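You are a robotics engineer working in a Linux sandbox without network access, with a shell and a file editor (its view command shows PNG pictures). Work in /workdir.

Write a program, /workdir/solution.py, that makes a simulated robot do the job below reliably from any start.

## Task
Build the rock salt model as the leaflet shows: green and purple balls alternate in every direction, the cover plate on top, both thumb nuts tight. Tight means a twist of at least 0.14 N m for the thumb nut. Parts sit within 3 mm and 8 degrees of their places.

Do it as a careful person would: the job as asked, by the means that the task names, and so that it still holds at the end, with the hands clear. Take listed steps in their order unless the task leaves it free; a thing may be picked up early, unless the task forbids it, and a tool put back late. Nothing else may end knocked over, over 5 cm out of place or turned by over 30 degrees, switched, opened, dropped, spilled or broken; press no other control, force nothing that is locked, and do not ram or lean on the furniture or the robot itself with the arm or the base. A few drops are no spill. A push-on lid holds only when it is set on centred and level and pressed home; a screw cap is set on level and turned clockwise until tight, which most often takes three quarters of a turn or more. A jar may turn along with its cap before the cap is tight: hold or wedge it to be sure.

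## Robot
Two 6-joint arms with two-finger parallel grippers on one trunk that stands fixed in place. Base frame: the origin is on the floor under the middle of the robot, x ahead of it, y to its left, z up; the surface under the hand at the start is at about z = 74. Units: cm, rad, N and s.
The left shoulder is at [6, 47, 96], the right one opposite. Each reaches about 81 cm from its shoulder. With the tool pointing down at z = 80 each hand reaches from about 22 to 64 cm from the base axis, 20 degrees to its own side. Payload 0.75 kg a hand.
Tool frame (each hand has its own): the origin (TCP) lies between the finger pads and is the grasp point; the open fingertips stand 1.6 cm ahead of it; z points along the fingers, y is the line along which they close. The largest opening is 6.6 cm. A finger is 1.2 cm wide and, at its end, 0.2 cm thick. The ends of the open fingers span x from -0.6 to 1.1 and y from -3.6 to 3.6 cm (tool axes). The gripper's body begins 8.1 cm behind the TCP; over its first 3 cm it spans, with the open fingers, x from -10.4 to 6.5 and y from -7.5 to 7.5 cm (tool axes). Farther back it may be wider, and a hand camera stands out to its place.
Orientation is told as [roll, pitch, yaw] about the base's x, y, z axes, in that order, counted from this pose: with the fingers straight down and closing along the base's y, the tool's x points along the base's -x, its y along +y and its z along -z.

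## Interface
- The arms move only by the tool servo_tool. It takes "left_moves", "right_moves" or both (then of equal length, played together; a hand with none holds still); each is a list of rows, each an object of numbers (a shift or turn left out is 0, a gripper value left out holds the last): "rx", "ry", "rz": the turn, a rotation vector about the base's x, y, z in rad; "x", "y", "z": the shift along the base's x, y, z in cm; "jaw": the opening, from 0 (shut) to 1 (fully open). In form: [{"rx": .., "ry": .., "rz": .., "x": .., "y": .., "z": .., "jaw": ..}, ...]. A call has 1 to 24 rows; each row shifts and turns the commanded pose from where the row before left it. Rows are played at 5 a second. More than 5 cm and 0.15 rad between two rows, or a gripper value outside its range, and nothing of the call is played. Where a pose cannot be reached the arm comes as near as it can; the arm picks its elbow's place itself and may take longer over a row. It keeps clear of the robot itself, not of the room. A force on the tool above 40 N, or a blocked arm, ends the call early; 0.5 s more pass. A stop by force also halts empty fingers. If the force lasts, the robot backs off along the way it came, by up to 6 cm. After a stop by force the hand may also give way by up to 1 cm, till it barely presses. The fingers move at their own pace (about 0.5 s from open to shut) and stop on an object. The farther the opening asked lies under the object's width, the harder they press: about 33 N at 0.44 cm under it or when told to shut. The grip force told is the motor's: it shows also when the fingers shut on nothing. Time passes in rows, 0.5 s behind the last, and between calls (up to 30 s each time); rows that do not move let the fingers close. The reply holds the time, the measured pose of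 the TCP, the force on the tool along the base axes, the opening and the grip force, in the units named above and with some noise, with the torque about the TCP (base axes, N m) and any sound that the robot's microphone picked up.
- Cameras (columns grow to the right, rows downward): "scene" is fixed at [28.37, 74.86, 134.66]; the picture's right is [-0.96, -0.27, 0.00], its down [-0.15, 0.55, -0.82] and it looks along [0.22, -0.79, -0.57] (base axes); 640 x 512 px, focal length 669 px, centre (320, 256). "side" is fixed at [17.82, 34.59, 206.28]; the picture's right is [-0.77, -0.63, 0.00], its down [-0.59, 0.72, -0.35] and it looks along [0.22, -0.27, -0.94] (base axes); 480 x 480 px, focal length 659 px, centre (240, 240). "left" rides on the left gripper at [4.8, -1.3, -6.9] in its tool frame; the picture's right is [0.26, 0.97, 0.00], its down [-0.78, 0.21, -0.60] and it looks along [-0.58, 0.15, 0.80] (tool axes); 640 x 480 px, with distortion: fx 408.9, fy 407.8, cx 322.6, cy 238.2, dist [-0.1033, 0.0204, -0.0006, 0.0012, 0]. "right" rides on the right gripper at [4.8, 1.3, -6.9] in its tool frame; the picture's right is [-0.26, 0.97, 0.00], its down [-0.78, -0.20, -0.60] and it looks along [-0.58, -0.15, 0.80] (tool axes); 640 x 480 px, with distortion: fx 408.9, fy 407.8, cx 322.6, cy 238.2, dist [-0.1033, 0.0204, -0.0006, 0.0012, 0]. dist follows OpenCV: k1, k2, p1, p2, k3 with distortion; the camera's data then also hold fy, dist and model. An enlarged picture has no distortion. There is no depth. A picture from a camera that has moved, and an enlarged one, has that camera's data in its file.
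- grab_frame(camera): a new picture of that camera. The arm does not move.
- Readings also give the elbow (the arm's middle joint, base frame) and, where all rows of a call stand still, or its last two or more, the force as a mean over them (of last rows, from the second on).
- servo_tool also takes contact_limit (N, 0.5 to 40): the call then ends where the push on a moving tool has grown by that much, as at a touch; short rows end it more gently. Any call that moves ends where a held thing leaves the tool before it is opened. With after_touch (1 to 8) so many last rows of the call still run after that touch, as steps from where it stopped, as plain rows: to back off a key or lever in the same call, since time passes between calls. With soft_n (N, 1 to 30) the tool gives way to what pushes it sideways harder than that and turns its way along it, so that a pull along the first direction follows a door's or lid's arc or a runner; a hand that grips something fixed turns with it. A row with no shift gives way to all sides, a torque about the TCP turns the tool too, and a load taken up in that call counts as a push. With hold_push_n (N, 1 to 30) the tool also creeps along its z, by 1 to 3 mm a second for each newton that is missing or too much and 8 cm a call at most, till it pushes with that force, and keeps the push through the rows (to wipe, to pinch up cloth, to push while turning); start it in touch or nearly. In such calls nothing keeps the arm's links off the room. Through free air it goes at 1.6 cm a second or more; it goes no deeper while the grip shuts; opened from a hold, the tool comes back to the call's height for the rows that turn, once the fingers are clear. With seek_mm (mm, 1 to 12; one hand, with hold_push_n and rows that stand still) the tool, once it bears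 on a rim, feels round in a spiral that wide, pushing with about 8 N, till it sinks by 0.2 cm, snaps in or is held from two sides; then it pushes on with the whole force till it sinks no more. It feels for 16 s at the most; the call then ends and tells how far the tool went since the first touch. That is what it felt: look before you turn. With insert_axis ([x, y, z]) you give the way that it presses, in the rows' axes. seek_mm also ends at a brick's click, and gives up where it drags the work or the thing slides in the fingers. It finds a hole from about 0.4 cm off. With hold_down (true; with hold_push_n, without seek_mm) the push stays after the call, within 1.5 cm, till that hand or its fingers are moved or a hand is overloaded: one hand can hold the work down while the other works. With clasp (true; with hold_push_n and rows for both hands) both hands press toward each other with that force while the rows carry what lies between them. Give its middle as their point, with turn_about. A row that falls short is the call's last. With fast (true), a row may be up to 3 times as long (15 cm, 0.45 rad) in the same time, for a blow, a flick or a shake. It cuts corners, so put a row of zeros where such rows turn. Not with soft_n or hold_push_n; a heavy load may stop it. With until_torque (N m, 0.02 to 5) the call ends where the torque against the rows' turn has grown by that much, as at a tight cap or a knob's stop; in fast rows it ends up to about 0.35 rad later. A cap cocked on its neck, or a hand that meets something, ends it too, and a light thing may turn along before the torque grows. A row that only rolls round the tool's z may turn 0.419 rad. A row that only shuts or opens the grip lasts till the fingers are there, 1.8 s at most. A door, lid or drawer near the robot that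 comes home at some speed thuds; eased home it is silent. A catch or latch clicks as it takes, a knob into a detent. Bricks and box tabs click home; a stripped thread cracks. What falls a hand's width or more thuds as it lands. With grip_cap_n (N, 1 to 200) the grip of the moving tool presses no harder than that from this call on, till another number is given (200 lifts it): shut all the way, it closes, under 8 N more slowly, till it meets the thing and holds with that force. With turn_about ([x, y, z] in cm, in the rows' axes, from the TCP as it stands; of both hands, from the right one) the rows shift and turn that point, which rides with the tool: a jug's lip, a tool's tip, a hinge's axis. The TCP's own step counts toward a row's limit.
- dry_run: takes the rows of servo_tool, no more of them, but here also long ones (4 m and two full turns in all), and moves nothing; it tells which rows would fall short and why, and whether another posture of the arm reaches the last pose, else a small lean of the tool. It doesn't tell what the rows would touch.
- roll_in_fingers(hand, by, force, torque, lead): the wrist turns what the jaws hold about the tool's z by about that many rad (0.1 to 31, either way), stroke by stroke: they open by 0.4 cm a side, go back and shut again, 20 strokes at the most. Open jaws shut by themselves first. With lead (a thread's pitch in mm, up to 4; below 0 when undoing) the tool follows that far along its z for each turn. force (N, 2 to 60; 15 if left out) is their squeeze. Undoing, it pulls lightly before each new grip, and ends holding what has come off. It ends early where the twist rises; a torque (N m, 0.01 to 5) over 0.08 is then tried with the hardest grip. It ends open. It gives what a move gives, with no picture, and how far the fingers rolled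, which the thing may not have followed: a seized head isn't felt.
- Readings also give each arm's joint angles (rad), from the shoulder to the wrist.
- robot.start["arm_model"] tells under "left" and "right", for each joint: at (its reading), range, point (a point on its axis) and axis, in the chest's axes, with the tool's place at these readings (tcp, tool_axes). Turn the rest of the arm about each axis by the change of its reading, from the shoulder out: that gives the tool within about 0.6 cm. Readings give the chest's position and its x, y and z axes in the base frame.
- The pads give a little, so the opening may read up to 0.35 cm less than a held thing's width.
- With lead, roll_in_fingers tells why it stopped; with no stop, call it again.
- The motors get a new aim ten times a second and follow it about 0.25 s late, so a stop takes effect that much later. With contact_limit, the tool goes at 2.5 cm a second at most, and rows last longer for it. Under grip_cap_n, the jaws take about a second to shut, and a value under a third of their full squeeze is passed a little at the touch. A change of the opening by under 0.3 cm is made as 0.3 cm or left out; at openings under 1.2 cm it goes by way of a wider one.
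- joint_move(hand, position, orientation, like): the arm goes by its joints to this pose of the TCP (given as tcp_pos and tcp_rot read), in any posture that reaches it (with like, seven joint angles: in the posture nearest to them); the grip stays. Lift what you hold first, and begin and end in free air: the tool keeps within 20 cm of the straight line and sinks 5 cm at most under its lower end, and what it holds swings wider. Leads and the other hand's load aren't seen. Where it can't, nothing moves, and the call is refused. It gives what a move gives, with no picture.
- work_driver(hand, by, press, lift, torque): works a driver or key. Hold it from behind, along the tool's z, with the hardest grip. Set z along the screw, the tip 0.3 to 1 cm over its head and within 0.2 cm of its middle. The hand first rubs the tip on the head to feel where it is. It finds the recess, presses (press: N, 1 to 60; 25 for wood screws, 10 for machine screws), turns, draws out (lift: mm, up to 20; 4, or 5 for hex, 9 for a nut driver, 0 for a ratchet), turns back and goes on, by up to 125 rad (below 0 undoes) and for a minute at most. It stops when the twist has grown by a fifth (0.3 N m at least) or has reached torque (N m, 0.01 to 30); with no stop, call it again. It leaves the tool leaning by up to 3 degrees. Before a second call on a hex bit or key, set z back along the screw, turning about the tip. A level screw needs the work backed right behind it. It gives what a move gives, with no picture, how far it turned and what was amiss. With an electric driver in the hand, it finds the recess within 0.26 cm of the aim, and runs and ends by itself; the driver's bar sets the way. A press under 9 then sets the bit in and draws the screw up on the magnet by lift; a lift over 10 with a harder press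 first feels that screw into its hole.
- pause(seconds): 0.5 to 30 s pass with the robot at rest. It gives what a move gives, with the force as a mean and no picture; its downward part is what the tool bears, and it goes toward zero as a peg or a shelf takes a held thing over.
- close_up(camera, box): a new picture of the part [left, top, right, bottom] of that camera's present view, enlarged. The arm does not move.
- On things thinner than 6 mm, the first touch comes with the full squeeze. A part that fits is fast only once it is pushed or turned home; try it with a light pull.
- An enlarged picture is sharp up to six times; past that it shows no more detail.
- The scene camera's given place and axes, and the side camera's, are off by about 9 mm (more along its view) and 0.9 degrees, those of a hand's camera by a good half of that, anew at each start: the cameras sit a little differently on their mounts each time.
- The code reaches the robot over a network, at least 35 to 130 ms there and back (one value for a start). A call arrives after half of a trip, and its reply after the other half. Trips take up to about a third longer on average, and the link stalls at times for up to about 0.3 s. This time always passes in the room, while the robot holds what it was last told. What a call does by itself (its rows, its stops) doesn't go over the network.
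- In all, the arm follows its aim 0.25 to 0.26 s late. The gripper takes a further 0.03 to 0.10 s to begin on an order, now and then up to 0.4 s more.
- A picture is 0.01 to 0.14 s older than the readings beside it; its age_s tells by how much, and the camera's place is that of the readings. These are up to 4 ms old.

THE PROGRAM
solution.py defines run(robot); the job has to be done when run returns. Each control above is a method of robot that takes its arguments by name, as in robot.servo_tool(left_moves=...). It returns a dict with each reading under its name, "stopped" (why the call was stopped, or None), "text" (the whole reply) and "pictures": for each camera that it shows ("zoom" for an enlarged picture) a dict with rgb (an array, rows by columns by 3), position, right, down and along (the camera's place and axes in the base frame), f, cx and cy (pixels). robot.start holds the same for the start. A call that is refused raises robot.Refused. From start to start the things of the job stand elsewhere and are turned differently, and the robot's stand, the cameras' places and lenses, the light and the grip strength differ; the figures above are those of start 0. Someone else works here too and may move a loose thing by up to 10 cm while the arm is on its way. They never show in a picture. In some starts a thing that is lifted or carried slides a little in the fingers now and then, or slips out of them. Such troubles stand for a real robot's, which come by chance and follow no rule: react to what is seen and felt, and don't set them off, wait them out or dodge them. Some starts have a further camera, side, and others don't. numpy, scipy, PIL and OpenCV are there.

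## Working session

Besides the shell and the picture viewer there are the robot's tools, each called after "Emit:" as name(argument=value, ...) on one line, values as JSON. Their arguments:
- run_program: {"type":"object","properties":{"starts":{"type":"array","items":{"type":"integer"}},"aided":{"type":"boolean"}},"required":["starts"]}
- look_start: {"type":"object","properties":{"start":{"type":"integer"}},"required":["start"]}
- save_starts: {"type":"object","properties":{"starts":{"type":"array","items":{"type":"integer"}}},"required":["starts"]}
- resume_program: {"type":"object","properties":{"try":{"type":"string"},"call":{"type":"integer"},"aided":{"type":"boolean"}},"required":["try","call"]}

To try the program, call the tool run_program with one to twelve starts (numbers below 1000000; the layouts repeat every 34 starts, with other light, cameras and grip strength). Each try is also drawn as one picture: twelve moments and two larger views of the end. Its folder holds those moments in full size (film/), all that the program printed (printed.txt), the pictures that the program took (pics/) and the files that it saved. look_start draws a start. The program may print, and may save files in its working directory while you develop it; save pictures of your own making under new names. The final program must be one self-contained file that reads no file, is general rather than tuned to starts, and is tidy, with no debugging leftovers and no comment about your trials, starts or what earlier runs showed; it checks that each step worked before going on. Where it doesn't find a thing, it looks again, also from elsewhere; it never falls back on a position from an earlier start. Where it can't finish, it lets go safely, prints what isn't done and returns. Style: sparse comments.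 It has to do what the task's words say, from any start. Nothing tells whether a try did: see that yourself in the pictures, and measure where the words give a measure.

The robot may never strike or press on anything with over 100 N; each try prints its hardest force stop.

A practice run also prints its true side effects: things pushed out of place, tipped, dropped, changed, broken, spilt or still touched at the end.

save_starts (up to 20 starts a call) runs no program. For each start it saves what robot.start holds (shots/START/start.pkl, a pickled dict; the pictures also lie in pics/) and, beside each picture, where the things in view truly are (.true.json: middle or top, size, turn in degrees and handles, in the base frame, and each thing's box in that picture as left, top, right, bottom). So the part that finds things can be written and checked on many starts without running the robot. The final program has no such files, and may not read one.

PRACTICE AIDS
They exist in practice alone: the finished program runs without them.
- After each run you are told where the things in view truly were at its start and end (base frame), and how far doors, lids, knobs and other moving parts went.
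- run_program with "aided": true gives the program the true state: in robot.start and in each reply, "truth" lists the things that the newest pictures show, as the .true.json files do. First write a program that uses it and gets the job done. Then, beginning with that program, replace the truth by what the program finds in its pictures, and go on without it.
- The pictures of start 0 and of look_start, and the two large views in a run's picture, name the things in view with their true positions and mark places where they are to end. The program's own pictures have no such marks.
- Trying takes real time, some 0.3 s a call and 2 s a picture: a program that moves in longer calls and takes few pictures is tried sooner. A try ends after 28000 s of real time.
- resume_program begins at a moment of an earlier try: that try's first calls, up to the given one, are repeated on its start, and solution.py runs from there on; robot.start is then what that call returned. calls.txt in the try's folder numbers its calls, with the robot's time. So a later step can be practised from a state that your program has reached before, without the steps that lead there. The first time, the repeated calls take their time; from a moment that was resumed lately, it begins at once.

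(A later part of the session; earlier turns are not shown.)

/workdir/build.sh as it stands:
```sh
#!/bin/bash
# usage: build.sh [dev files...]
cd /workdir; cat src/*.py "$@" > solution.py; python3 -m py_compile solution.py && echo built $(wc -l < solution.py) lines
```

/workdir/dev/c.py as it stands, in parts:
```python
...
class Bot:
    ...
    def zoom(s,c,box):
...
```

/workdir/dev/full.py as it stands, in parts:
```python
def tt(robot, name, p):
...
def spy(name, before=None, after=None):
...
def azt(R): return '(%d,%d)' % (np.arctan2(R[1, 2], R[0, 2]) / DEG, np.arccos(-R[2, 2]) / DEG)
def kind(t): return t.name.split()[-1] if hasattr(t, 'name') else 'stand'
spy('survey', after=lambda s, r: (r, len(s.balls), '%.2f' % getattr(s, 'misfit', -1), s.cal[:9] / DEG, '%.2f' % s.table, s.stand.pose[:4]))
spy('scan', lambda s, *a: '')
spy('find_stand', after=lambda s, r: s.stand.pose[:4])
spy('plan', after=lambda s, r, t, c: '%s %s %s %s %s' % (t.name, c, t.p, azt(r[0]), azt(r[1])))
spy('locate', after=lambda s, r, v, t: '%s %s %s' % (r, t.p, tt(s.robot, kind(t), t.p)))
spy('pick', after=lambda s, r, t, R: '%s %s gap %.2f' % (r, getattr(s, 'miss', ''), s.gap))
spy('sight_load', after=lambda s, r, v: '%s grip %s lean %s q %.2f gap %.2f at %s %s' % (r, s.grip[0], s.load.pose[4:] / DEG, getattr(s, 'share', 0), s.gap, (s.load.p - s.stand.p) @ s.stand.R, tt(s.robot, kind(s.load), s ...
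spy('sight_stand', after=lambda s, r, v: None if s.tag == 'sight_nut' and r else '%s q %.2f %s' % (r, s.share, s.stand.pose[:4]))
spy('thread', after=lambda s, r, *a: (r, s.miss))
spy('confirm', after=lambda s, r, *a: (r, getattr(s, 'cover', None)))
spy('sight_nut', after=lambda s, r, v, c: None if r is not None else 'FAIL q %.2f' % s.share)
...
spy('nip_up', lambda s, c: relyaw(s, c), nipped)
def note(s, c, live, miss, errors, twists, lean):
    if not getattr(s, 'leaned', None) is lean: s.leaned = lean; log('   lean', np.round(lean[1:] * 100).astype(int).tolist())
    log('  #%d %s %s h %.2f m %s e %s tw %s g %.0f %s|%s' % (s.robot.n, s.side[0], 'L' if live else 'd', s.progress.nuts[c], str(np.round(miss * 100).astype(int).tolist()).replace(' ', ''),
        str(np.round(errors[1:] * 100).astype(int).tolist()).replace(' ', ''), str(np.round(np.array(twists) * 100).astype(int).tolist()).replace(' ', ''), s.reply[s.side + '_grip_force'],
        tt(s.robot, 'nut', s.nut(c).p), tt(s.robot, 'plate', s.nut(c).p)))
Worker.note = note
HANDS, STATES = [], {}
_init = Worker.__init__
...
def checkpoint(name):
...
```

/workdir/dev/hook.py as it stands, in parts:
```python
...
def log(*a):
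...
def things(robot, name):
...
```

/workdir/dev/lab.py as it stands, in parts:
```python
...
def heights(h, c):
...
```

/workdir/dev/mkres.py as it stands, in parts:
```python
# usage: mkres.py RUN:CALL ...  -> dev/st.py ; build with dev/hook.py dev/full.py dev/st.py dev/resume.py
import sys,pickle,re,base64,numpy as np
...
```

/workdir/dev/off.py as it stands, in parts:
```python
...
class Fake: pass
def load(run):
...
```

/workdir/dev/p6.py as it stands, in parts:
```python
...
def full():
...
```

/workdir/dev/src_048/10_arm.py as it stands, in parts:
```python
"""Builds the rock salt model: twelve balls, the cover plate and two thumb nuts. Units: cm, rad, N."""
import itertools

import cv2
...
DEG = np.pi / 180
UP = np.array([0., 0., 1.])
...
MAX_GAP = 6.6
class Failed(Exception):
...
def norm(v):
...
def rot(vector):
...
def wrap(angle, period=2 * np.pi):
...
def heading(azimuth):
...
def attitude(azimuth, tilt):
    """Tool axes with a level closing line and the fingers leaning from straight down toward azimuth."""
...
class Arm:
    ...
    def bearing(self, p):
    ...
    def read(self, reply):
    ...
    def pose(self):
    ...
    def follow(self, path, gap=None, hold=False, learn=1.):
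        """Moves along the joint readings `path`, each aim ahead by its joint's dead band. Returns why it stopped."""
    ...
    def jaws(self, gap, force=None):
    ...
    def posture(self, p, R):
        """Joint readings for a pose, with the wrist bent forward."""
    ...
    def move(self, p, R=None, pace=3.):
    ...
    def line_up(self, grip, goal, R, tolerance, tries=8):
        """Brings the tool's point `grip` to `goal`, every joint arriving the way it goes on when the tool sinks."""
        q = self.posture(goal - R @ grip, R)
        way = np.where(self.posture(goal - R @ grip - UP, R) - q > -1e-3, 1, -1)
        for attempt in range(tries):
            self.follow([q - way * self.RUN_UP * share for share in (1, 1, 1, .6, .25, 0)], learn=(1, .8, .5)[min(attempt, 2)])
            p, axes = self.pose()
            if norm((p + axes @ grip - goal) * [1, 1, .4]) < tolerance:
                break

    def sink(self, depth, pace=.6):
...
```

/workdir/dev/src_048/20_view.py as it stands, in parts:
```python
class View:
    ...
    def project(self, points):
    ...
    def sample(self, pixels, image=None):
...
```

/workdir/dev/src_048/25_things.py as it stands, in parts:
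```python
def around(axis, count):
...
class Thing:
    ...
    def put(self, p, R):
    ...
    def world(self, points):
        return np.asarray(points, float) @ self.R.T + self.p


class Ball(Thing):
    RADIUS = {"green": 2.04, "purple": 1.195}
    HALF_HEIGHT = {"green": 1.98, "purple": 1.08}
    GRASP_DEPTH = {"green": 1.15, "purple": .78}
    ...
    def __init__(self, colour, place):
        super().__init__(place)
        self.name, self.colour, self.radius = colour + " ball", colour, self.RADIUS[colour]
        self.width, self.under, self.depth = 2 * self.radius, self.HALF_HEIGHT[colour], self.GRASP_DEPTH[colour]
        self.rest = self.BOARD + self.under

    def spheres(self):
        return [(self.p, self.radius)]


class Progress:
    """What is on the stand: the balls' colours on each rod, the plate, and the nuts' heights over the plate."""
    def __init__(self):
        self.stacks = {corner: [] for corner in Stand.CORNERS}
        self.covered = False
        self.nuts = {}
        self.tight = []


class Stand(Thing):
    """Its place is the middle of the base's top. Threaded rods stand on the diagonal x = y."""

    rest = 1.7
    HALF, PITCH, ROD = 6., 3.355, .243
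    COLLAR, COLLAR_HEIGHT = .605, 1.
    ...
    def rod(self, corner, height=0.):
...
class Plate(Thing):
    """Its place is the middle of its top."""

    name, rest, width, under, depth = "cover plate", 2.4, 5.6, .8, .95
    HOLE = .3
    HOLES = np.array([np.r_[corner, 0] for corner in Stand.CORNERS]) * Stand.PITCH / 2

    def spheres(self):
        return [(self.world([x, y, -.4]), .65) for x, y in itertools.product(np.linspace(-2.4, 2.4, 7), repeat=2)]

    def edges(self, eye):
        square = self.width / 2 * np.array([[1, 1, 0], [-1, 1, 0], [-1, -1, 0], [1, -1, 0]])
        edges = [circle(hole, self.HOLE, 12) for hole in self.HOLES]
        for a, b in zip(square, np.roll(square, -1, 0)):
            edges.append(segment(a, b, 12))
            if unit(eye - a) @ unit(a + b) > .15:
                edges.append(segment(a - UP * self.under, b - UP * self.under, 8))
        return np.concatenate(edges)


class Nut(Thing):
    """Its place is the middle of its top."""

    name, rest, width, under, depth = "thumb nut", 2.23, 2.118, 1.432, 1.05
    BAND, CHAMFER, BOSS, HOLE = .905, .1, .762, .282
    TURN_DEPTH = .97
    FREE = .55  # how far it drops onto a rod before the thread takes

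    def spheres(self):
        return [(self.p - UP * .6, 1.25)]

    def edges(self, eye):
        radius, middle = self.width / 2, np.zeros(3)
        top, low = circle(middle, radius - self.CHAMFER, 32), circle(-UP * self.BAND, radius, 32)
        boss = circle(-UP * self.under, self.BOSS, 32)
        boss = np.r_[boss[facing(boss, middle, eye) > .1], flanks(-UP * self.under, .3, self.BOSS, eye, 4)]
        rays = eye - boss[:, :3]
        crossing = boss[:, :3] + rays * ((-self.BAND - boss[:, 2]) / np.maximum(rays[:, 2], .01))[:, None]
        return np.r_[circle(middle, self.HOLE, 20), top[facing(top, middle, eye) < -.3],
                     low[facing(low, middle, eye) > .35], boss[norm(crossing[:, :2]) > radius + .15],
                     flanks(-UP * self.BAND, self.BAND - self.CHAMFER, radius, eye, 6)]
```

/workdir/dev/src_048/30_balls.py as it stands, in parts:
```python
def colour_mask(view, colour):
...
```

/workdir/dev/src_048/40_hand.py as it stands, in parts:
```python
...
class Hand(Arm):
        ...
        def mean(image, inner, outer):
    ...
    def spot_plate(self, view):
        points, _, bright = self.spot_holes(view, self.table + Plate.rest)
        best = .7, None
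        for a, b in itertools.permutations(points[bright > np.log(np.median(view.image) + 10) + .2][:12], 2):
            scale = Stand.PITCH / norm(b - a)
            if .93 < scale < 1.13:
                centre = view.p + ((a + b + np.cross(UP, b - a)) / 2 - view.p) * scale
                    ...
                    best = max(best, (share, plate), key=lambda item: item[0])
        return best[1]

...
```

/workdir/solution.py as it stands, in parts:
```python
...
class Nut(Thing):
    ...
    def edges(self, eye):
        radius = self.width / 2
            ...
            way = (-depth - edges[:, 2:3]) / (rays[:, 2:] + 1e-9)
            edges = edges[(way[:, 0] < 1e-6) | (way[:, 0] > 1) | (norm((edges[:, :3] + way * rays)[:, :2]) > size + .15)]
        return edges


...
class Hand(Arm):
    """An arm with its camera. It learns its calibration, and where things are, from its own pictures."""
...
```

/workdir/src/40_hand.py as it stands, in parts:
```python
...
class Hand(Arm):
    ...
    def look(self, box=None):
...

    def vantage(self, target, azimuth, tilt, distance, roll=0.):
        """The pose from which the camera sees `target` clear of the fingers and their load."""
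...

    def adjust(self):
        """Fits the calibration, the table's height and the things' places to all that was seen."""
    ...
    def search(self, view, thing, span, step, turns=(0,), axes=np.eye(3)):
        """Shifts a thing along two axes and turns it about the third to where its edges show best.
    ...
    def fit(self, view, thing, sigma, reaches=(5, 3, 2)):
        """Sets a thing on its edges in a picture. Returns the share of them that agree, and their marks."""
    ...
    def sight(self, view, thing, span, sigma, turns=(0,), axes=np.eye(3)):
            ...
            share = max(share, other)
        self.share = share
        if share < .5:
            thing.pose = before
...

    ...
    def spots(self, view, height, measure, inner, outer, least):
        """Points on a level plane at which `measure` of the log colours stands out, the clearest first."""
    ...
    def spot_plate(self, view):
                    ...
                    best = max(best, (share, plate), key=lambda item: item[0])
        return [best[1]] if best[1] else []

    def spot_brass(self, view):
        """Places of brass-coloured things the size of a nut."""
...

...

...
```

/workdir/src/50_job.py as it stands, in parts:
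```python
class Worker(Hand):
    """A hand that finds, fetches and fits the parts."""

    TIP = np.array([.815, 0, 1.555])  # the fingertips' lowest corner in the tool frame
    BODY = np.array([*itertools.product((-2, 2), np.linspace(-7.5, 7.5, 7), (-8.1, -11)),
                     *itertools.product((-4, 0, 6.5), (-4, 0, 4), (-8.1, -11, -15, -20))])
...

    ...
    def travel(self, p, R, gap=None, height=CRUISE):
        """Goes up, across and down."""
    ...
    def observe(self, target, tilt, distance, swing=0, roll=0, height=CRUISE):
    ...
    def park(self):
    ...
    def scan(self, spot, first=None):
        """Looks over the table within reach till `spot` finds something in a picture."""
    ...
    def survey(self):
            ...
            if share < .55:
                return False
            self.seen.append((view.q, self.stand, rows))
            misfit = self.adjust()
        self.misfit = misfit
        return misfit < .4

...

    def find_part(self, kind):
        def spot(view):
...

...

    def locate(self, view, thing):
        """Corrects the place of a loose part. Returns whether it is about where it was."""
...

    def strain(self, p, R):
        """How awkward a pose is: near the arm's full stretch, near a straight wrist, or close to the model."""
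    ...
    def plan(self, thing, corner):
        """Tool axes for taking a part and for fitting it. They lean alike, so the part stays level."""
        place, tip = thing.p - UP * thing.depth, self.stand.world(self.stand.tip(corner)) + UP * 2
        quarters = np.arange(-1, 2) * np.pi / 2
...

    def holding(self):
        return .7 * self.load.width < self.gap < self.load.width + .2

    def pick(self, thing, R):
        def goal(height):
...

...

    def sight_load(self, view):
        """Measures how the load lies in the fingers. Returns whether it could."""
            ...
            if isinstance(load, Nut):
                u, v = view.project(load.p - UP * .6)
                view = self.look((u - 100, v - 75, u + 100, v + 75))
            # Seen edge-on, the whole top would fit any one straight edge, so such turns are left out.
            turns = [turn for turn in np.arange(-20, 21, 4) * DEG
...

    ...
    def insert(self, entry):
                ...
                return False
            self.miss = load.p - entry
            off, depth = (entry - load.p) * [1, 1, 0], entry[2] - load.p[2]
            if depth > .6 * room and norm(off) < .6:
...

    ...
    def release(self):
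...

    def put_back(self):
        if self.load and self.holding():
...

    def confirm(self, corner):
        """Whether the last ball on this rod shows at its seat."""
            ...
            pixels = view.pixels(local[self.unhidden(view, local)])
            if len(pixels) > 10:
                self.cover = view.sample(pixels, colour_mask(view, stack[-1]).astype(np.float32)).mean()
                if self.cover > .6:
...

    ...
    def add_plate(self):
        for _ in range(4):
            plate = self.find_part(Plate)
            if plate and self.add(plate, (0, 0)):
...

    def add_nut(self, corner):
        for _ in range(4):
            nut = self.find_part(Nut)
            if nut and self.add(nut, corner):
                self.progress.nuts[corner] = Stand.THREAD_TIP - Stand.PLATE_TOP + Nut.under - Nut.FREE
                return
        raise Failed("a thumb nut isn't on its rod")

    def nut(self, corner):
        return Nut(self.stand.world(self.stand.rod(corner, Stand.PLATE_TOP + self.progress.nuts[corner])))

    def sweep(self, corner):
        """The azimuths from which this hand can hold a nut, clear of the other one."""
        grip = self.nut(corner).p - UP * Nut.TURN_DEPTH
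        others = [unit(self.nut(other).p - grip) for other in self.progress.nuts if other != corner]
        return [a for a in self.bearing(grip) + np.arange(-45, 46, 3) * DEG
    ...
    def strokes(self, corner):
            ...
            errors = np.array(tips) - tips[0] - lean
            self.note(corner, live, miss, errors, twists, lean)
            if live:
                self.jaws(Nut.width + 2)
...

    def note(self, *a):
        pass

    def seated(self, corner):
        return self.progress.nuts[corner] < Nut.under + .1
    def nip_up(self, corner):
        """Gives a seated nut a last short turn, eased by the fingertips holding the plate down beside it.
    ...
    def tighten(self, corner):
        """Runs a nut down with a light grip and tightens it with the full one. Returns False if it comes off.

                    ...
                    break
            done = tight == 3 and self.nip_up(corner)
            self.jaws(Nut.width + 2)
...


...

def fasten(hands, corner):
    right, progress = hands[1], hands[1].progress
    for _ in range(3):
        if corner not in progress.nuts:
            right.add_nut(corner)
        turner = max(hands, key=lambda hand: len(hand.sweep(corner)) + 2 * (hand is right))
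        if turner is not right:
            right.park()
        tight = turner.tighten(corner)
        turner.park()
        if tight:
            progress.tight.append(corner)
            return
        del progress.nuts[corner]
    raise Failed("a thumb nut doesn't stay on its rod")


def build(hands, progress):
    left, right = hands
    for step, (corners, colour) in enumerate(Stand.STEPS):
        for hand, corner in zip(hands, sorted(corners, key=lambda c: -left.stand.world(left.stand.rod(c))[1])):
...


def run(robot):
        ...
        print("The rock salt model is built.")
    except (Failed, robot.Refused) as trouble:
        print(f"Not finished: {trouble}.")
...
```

```bash
cd /workdir; python3 - <<'E'
def sub(f,a,b):
    s=open(f).read(); assert s.count(a)==1,(f,a,s.count(a)); open(f,'w').write(s.replace(a,b))
def between(f,a,b,new):
    s=open(f).read(); i=s.index(a); j=s.index(b,i) if b else len(s); open(f,'w').write(s[:i]+new+s[j:])

f='src/25_things.py'
sub(f,'''        return np.asarray(points, float) @ self.R.T + self.p
''','''        return np.asarray(points, float) @ self.R.T + self.p

    def handle(self):
        """Where the fingertips' lowest corner goes to take it."""
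        return self.p - UP * self.depth
''')
between(f,'    name, rest, width, under, depth = "thumb nut"','    def spheres(self):\n        return [(self.p - UP * .6','''    width, under = 2.118, 1.432
    BAND, CHAMFER, BOSS, HOLE, MIDDLE = .905, .1, .762, .282, .5
    BOARD, TURN_DEPTH = .8, .97
    FREE = .55  # how far it drops onto a rod before the thread takes
    # The ways it can lie: upright, upside down, on its band, on band and boss. Its axes and its middle's height.
    WAYS = [(rot(lean), height) for leans, height in [([np.zeros(3)], .93), ([[3.14, 0, 0]], .5),
                                                      (1.57 * around(UP, 12), 1.06), (1.06 * around(UP, 12), 1.12)]
            for lean in leans]

    def middle(self):
        return self.world(-UP * self.MIDDLE)

    def handle(self):
        return self.middle() - UP * (.55 if self.R[2, 2] > -.5 else .2)

''')
sub(f,'return [(self.p - UP * .6, 1.25)]','return [(self.world(-UP * .6), 1.25)]')
sub(f,'''            edges = edges[(way[:, 0] < 1e-6) | (way[:, 0] > 1) | (norm((edges[:, :3] + way * rays)[:, :2]) > size + .15)]
''','''            beside = norm((edges[:, :3] + way * rays)[:, :2]) > size + .15
            edges = edges[beside | (way[:, 0] < 1e-6) | (way[:, 0] > 1)]
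''')
sub(f,'''    name, rest, width, under, depth = "cover plate", 2.4, 5.6, .8, .95''','''    rest, width, under, depth = 2.4, 5.6, .8, .95''')
sub(f,'''        self.name, self.colour, self.radius = colour + " ball", colour, self.RADIUS[colour]''','''        self.colour, self.radius = colour, self.RADIUS[colour]''')
sub(f,'''        self.tight = []

''','''        self.tight = []

    def missing(self):
        counts = {"balls not on their rods": 12 - sum(map(len, self.stacks.values())),
                  "cover plate not on top": 1 - self.covered, "thumb nuts not tight": 2 - len(self.tight)}
        return ", ".join(f"{count} {what}" for what, count in counts.items() if count)

''')

f='src/40_hand.py'
between(f,'    def spot_brass(',None,'''    def spot_brass(self, view, height):
        """Places near a level plane of brass-coloured things the size of a nut."""
        def yellow(r, g, b):
            return np.minimum(r, g) - b

        return [point for point in self.spots(view, height, yellow, .9, (1.5, 2.2), .15)[:12]
                if np.median(yellow(*np.log(view.sample(view.project(point + .6 * around(UP, 12))) + 10).T)) > .48]

    def spot_nut(self, view, point, floors):
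        """Makes out a nut in line with `point` that lies, any way up, at about one of these heights."""
        found, ray = [], point - view.p
        for axes, height in Nut.WAYS:
            guesses = []
            for floor in floors:
                nut = Nut(point)
                nut.put(view.p + ray * (floor + height - view.p[2]) / ray[2] + axes[:, 2] * Nut.MIDDLE, axes)
                guesses.append((self.search(view, nut, .56, .07), nut))
            nut = max(guesses, key=lambda guess: guess[0])[1]
            self.search(view, nut, .09, .03)
            share = self.fit(view, nut, [.3, .3, 1e-4, .1 if abs(axes[2, 2]) < .9 else 1e-4])[0]
            found.append((self.search(view, nut, 0, .01), share, nut))
        contrast, share, nut = max(found, key=lambda item: item[0] * item[1])
        return nut if share > .55 and contrast > .25 else None
''')
sub(f,'''        return [best[1]] if best[1] else []''','''        return best[1]''')
sub(f,'''        self.share = share
''','')
sub(f,'''    def vantage(''','''    def zoom(self, view, point, width):
        u, v = np.clip(view.project(point), [width / 2, width * 3 / 8], [640 - width / 2, 480 - width * 3 / 8])
        return self.look((u - width / 2, v - width * 3 / 8, u + width / 2, v + width * 3 / 8))

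    def vantage(''')
sub(f,'''        u, v = np.clip(view.project(point), [width / 2, width * 3 / 8], [640 - width / 2, 480 - width * 3 / 8])
        return self.look((u - width / 2, v - width * 3 / 8, u + width / 2, v + width * 3 / 8))
''','''        half = width * np.array([.5, .375])
        middle = np.clip(view.project(point), half, [view.width, view.height] - half)
        return self.look(np.r_[middle - half, middle + half])
''')

f='src/50_job.py'
sub(f,'''    TIP = np.array([.815, 0, 1.555])  # the fingertips' lowest corner in the tool frame
''','''    # The fingertips' lowest corner in the tool frame when the hand leans forward, and when it leans back.
    TIP, HEEL = np.array([.815, 0, 1.555]), np.array([-.167, 0, 1.552])
''')
sub(f,'''            misfit = self.adjust()
        self.misfit = misfit
        return misfit < .4''','''            left_over = self.adjust()
        return left_over < .4''')
between(f,'    def find_part(','    def locate(','''    def find_plate(self):
        plate = self.scan(self.spot_plate, self.origin and self.origin[0])
        return plate and (self.spot_plate(self.observe(plate.p, 20, 25, height=16)) or plate)

    def find_nut(self):
        """Looks for a loose nut within reach: on the table, a board or the stand's base, then on the plate."""
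        tried = [self.nut(corner).p for corner in self.progress.nuts]

        def spot(view, floors=self.table + np.array([0, Nut.BOARD, Stand.rest])):
            level = np.mean(floors) + 1
            for point in self.spot_brass(view, level):
                if norm((point - self.shoulder)[:2]) > 76 or any(norm(point - other) < 1.8 for other in tried):
                    continue
                tried.append(point)
                for swing in 0, 35 * self.sign:
                    view = self.observe(point, 20, 25, swing, height=16)
                    for place in [p for p in self.spot_brass(view, level) if norm(p - point) < 2.5][:1]:
                        nut = self.spot_nut(self.zoom(view, place, 160), place, floors)
                        if nut:
                            return nut

        top = self.stand.p + UP * Stand.PLATE_TOP
        return self.scan(spot, self.origin and self.origin[0]) or spot(self.observe(top, 15, 22), top[2:])

''')
sub(f,'''        place, tip = thing.p - UP * thing.depth, self''','''        place, tip = thing.handle(), self''')
sub(f,'return .7 * self.load.width < self.gap','return .55 * self.load.width < self.gap')
between(f,'    def pick(','    def sight_load(','''    def tip(self, R):
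        return self.TIP if R[2, 0] < 0 else self.HEEL

    def pick(self, thing, R):
        def goal(height):
            return np.r_[thing.handle()[:2], max(thing.handle()[2], self.table + .3) + height]

        opening, tip = min(thing.width + 1.5, MAX_GAP), self.tip(R)
        self.travel(goal(4.5) - R @ tip, R, opening)
        for _ in range(3):
            turn = thing.pose[3]
            if not self.locate(self.look(), thing):
                return False
            if isinstance(thing, Plate):
                R = rot(UP * wrap(thing.pose[3] - turn, np.pi / 2)) @ R
            self.move(goal(2.5) - R @ tip, R, 1.5)
            self.line_up(tip, goal(2.5), R, .15)
            self.sink(2.5, 1.)
            there = self.locate(self.look(), thing)
            p, axes = self.pose()
            if there and norm(p + axes @ tip - goal(0)) < .4:
                self.jaws(0, self.CARRY_FORCE)
                self.load, self.origin = thing, (p, axes)
                self.grip = axes.T @ (thing.p - p) * [1, 0, 1], axes.T @ thing.R
                if self.holding():
                    self.move(p + UP * 3, R, 1.2)
                    if self.holding():
                        return True
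                self.load = None
                self.jaws(opening)
            self.move(goal(4.5) - R @ tip, R)
        return False

''')
sub(f,'''                u, v = view.project(load.p - UP * .6)
                view = self.look((u - 100, v - 75, u + 100, v + 75))
''','''                view = self.zoom(view, load.middle(), 200)
''')
sub(f,'''            self.miss = load.p - entry
            off,''','''            off,''')
sub(f,'''            self.miss = load.p - entry
''','')
between(f,'    def put_back(','    def confirm(','''    def set_down(self, p, R):
        self.travel(p + UP * 2.5, R)
        if self.holding():
            self.line_up(np.zeros(3), p + UP * 2.5, R, .12)
            self.sink(2.4)
            self.release()

    def put_back(self):
        if self.load and self.holding():
            self.set_down(*self.origin)
        self.load = None
        self.jaws(max(self.gap, Nut.width + 2)) if self.gap < Nut.width + 1 else None

    def roll_over(self, nut):
        """Brings a nut that lies on its side or upside down nearer to upright, on the free table by the robot.

        Between taking it and setting it down the hand changes its lean, and the nut rolls with it.
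        """
        outward = self.bearing(self.stand.p) - self.sign * 14 * DEG
        spot = np.r_[(self.shoulder + 41 * heading(outward))[:2], self.table + 1.15]

        def options(place, tilts):
            turns = [attitude(self.bearing(place) + swing * DEG, tilt * DEG)
                     for swing, tilt in itertools.product(range(-60, 61, 10), tilts)]
            return [(self.strain(place - R @ self.tip(R), R), R) for R in turns]

        def cost(take, put):
            axis = take[1].T @ nut.R[:, 2]
            askew, after = np.arcsin(min(abs(axis[1]), norm(axis[::2]))), put[1] @ axis
            rest = 3 - 2 * abs(after @ heading(outward)) if after[2] < .85 else 2 * (1 - after[2])
            return take[0] + put[0] + 8 * askew ** 2 + rest

        takes = options(nut.handle(), (-25, 25, 38, 50)[bool(norm(nut.p - spot) > 6):])
        (_, take), (_, put) = min(itertools.product(takes, options(spot, (-25, 25, 50))), key=lambda pair: cost(*pair))
        if self.pick(nut, take):
            self.origin = spot - put @ (self.grip[0] - self.grip[1][:, 2] * Nut.MIDDLE), put
        self.put_back()

''')
sub(f,'''        self.jaws(max(self.gap, Nut.width + 2)) if self.gap < Nut.width + 1 else None
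''','''        if self.gap < Nut.width + .5:
            self.jaws(Nut.width + 2)
''')
between(f,'''            if len(pixels) > 10:
                self.cover''','''        return False

    def add(''','''            mask = colour_mask(view, stack[-1]).astype(np.float32)
            if len(pixels) > 10 and view.sample(pixels, mask).mean() > .6:
                return True
''')
sub(f,'plate = self.find_part(Plate)','plate = self.find_plate()')
between(f,'    def add_nut(','    def nut(','''    def add_nut(self, corner):
        """Returns whether this hand found a nut and set it on the rod."""
        for _ in range(10):
            nut = self.find_nut()
            if not nut:
                break
            if nut.R[2, 2] < .9:
                self.roll_over(nut)
            elif self.add(nut, corner):
                self.progress.nuts[corner] = Stand.THREAD_TIP - Stand.PLATE_TOP + Nut.under - Nut.FREE
                return True
        self.park()
        return False

''')
sub(f,'''            self.note(corner, live, miss, errors, twists, lean)
''','')
sub(f,'''    def note(self, *a):
        pass

''','')
sub(f,'done = tight == 3 and self.nip_up(corner)','done = tight == 3 and any([self.nip_up(corner), self.nip_up(corner)])')
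between(f,'def fasten(','def build(','''def fasten(hands, corner):
    left, right = hands
    progress = right.progress
    for _ in range(3):
        fetcher = next((hand for hand in (right, left, right) if hand.add_nut(corner)), None)
        if not fetcher:
            raise Failed("no thumb nut can be found within reach and set on its rod")
        turner = max(hands, key=lambda hand: len(hand.sweep(corner)) + 2 * (hand is right))
        if turner is not fetcher:
            fetcher.park()
        tight = turner.tighten(corner)
        turner.park()
        if tight:
            progress.tight.append(corner)
            return
        del progress.nuts[corner]
    raise Failed("a thumb nut doesn't stay on its rod")


''')
between(f,'    except (Failed, robot.Refused) as trouble:',None,'''    except (Failed, robot.Refused, np.linalg.LinAlgError) as trouble:
        print(f"Not done: {progress.missing()}. Reason: {trouble}.")
        for hand in hands:
            with contextlib.suppress(robot.Refused):
                hand.put_back()
                hand.park()
''')
sub('src/10_arm.py','import itertools\n','import contextlib\nimport itertools\n')
sub('src/10_arm.py','''            self.follow([q - way * self.RUN_UP * share for share in (1, 1, 1, .6, .25, 0)], learn=(1, .8, .5)[min(attempt, 2)])
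''','''            run_up = [q - way * self.RUN_UP * share for share in (1, 1, 1, .6, .25, 0)]
            self.follow(run_up, learn=(1, .8, .5)[min(attempt, 2)])
''')
E
python3 - <<'E'
import json,pickle
d=pickle.load(open('/workdir/shots/0/start.pkl','rb'));print(d['arm_model']['right']['range'])
E
awk 'length>120{print FILENAME": "FNR}' src/*.py
```

```text
[[-3.05433, 3.05433], [-1.81514, 1.22173], [0.0, 0.0], [0.03491, 3.10669], [-3.05433, 3.05433], [-1.8326, 2.19911], [-3.05433, 3.05433]]
```

View /workdir/start0/pics/000_side.png

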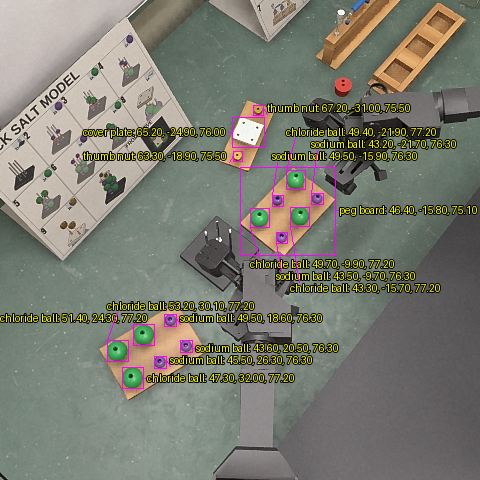

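```bash
cd /workdir; cat > dev/q10.py <<'E'
exec(open('dev/off.py').read())
d=pickle.load(open('/workdir/shots/0/start.pkl','rb'))
r=Fake();r.start=d;p=Progress();w=Worker(r,'right',p);w.stand=Stand([51.5,1,75.7],0,p)
for reach in(41,46):
  spot=np.r_[(w.shoulder+reach*heading(54*DEG))[:2],75.];print(spot)
  for tilt in(-25,0,25,45):
    row=[]
    for sw in range(-120,121,30):
        R=attitude((54+sw)*DEG,tilt*DEG);P=spot-R@w.tip(R);q=w.posture(P,R)
        row.append('%4.1f(%4.1f %3.1f %4.1f)'%(w.strain(P,R),*q[3:]))
    print('%3d'%tilt,' '.join(row))
E
python3 dev/q10.py
```

```text
[ 30.13 -13.82  75.  ]
-25  0.0( 0.8 0.6  1.2)  0.0( 0.6 0.9  1.0)  0.0( 0.4 1.1  0.7)  0.0( 0.2 1.3  0.3)  0.0(-0.0 1.4 -0.0)  0.0(-0.2 1.3 -0.3)  0.0(-0.4 1.1 -0.7)  0.0(-0.6 0.9 -1.0)  0.0(-0.8 0.6 -1.2)
  0  0.0( 0.0 0.7  2.1)  0.0( 0.0 0.7  1.6)  0.0( 0.0 0.7  1.0)  0.0( 0.0 0.7  0.5)  0.0( 0.0 0.7 -0.0)  0.0(-0.0 0.7 -0.5)  0.0(-0.0 0.7 -1.1)  0.0(-0.0 0.7 -1.6)  0.0(-0.0 0.7 -2.1)
 25  0.0(-0.4 1.1  2.5)  0.0(-0.6 0.9  2.2)  0.0(-0.8 0.6  1.9)  0.2(-0.9 0.3  1.5)  7.6( 0.0 0.1 -0.0)  0.2( 0.9 0.3 -1.5)  0.0( 0.8 0.6 -1.9)  0.0( 0.6 0.9 -2.2)  0.0( 0.4 1.1 -2.5)
 45  0.0(-0.5 1.5  2.6)  0.0(-0.8 1.2  2.4)  0.0(-1.3 0.8  2.5)  0.2(-2.0 0.6  2.7)  1.3( 3.1 0.5  3.1)  0.2( 2.0 0.6 -2.7)  0.0( 1.3 0.8 -2.5)  0.0( 0.8 1.2 -2.4)  0.0( 0.5 1.5 -2.6)
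[33.07 -9.78 75.  ]
-25  0.0( 0.7 0.7  1.4)  0.0( 0.5 1.0  1.1)  0.0( 0.4 1.3  0.7)  0.0( 0.2 1.5  0.4)  0.0(-0.0 1.5 -0.0)  0.0(-0.2 1.5 -0.4)  0.0(-0.4 1.3 -0.7)  0.0(-0.5 1.0 -1.1)  0.0(-0.7 0.7 -1.4)
  0  0.0( 0.0 0.9  2.1)  0.0( 0.0 0.9  1.6)  0.0( 0.0 0.9  1.0)  0.0( 0.0 0.9  0.5)  0.0( 0.0 0.9 -0.0)  0.0(-0.0 0.9 -0.5)  0.0(-0.0 0.9 -1.1)  0.0(-0.0 0.9 -1.6)  0.0(-0.0 0.9 -2.1)
 25  0.0(-0.4 1.3  2.4)  0.0(-0.5 1.0  2.1)  0.0(-0.7 0.7  1.7)  0.0(-0.7 0.4  1.3)  2.8( 0.0 0.2 -0.0)  0.0( 0.7 0.4 -1.3)  0.0( 0.7 0.7 -1.7)  0.0( 0.5 1.0 -2.1)  0.0( 0.4 1.3 -2.4)
 45  0.0(-0.5 1.6  2.5)  0.0(-0.8 1.2  2.3)  0.0(-1.2 0.8  2.3)  0.1(-1.9 0.5  2.5)  1.3( 3.1 0.4  3.1)  0.1( 1.9 0.5 -2.5)  0.0( 1.2 0.8 -2.3)  0.0( 0.8 1.2 -2.3)  0.0( 0.5 1.6 -2.5)
```

```bash
cd /workdir; python3 - <<'E'
def sub(f,a,b):
    s=open(f).read(); assert s.count(a)==1,(f,a,s.count(a)); open(f,'w').write(s.replace(a,b))
def between(f,a,b,new):
    s=open(f).read(); i=s.index(a); j=s.index(b,i) if b else len(s); open(f,'w').write(s[:i]+new+s[j:])
f='src/50_job.py'
between(f,'        outward = self.bearing(self.stand.p)','    def confirm(','''        inward, outward = -self.sign * DEG, self.bearing(self.stand.p)
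        spot = np.r_[(self.shoulder + 42 * heading(outward + 8 * inward))[:2], self.table + 1.15]
        easiest = heading(outward + 83 * inward)

        def options(place, tilts):
            turns = [attitude(self.bearing(place) + swing * inward, tilt * DEG)
                     for swing, tilt in itertools.product(range(-60, 101, 10), tilts)]
            return [(self.strain(place - R @ self.tip(R), R), R) for R in turns]

        def cost(take, put):
            axis = take[1].T @ nut.R[:, 2]
            askew, after = np.arcsin(min(abs(axis[1]), norm(axis[::2]))), put[1] @ axis
            left_to_do = 2 * (1 - after[2]) if after[2] > .85 else 3 - 2 * abs(after @ easiest) + max(-after[2], 0)
            return take[0] + put[0] + 8 * askew ** 2 + left_to_do

        takes = options(nut.handle(), (-25, 25, 45) if norm(nut.p - spot) < 6 else (25, 35, 45))
        (_, take), (_, put) = min(itertools.product(takes, options(spot, (-25, 25, 45))), key=lambda pair: cost(*pair))
        if self.pick(nut, take):
            self.origin = spot - put @ (self.grip[0] - self.grip[1][:, 2] * Nut.MIDDLE), put
        self.put_back()

''')
f='dev/full.py'
sub(f,"def kind(t): return t.name.split()[-1] if hasattr(t, 'name') else 'stand'","def kind(t): return type(t).__name__.lower()")
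sub(f,"(t.name, c, t.p,","(getattr(t, 'colour', kind(t)), c, t.p,")
sub(f,"'%s %s gap %.2f' % (r, getattr(s, 'miss', ''), s.gap))","'%s %s gap %.2f' % (r, azt(R), s.gap))")
sub(f,"spy('thread', after=lambda s, r, *a: (r, s.miss))","spy('thread', after=lambda s, r, *a: r)")
sub(f,"(r, getattr(s, 'cover', None)))","r)")
sub(f,"'%.2f' % getattr(s, 'misfit', -1), ","")
sub(f,"Worker.note = note\n","""_strokes = Worker.strokes
def strokes(s, c):
    for tw in _strokes(s, c):
        log('  #%d %s L h %.2f tw %s %s|%s' % (s.robot.n, s.side[0], s.progress.nuts[c], np.round(tw * 100).astype(int).tolist(), tt(s.robot, 'nut', s.nut(c).p), tt(s.robot, 'plate', s.nut(c).p)))
        yield tw
Worker.strokes = strokes
_fit = Hand.fit
def fit(s, *a, **k):
    r = _fit(s, *a, **k); s.share = r[0]; return r
Hand.fit = fit
def tl(n): return int(round(np.arccos(np.clip(n.R[2, 2], -1, 1)) / DEG))
spy('spot_nut', after=lambda s, r, v, p, f: '%s %s' % (r and (r.middle(), tl(r), int(np.arctan2(r.R[1, 2], r.R[0, 2]) / DEG)), tt(s.robot, 'nut', p)))
spy('set_down', lambda s, p, R: (p, azt(R)))
spy('straddle', after=lambda s, r, c: r)
""")
between(f,'def note(s, c','_strokes =','')
E
cat > dev/e31.py <<'E'

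Worker.mark = lambda s: None
checkpoint('mark')
def truth_nuts(robot):
    robot.grab_frame(camera='scene')
    return [(t['centre'], t['yaw'], t['tilt']) for t in things(robot, 'nut')]
Worker.tighten = lambda s, c: True
_fasten = fasten
def fasten(hands, corner):
    left, right = hands
    robot = right.robot
    if not right.progress.tight and not globals().get('ST'):
        rng = np.random.default_rng(int(right.cal[0] * 1e7) % 1000)
        first = right.find_nut()
        right.progress.nuts[(1, 1)] = 0; right.nut = lambda c: first
        second = right.find_nut()
        del right.nut; right.progress.nuts.clear()
        for i, nut in enumerate([n for n in (first, second) if n]):
            if not right.pick(nut, right.plan(nut, (1, 1))[0]): continue
            p = np.array([[rng.uniform(56, 60), rng.uniform(-14, -8), 0], [rng.uniform(32, 42), rng.uniform(-22, 6), 0]][i]) + UP * (74 + rng.uniform(4, 8))
            if i == 0: R = attitude(right.bearing(p), rng.uniform(25, 45) * DEG) @ rot(UP * rng.choice([-1, 1]) * rng.uniform(90, 130) * DEG); p[2] += 4
            else: R = attitude(right.bearing(p) + rng.uniform(-60, 90) * DEG, rng.uniform(-28, -18) * DEG)
            right.travel(p, R)
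            right.jaws(4); right.load = None
            robot.pause(seconds=3)
            right.park()
            log('DROP', right.pose()[0], truth_nuts(robot))
        right.mark()
    _fasten(hands, corner)
    log('DONE', truth_nuts(robot))
E
./build.sh dev/hook.py dev/full.py dev/e31.py; python3 -m pyflakes solution.py 2>/dev/null | head
```

```text
built 1670 lines
```

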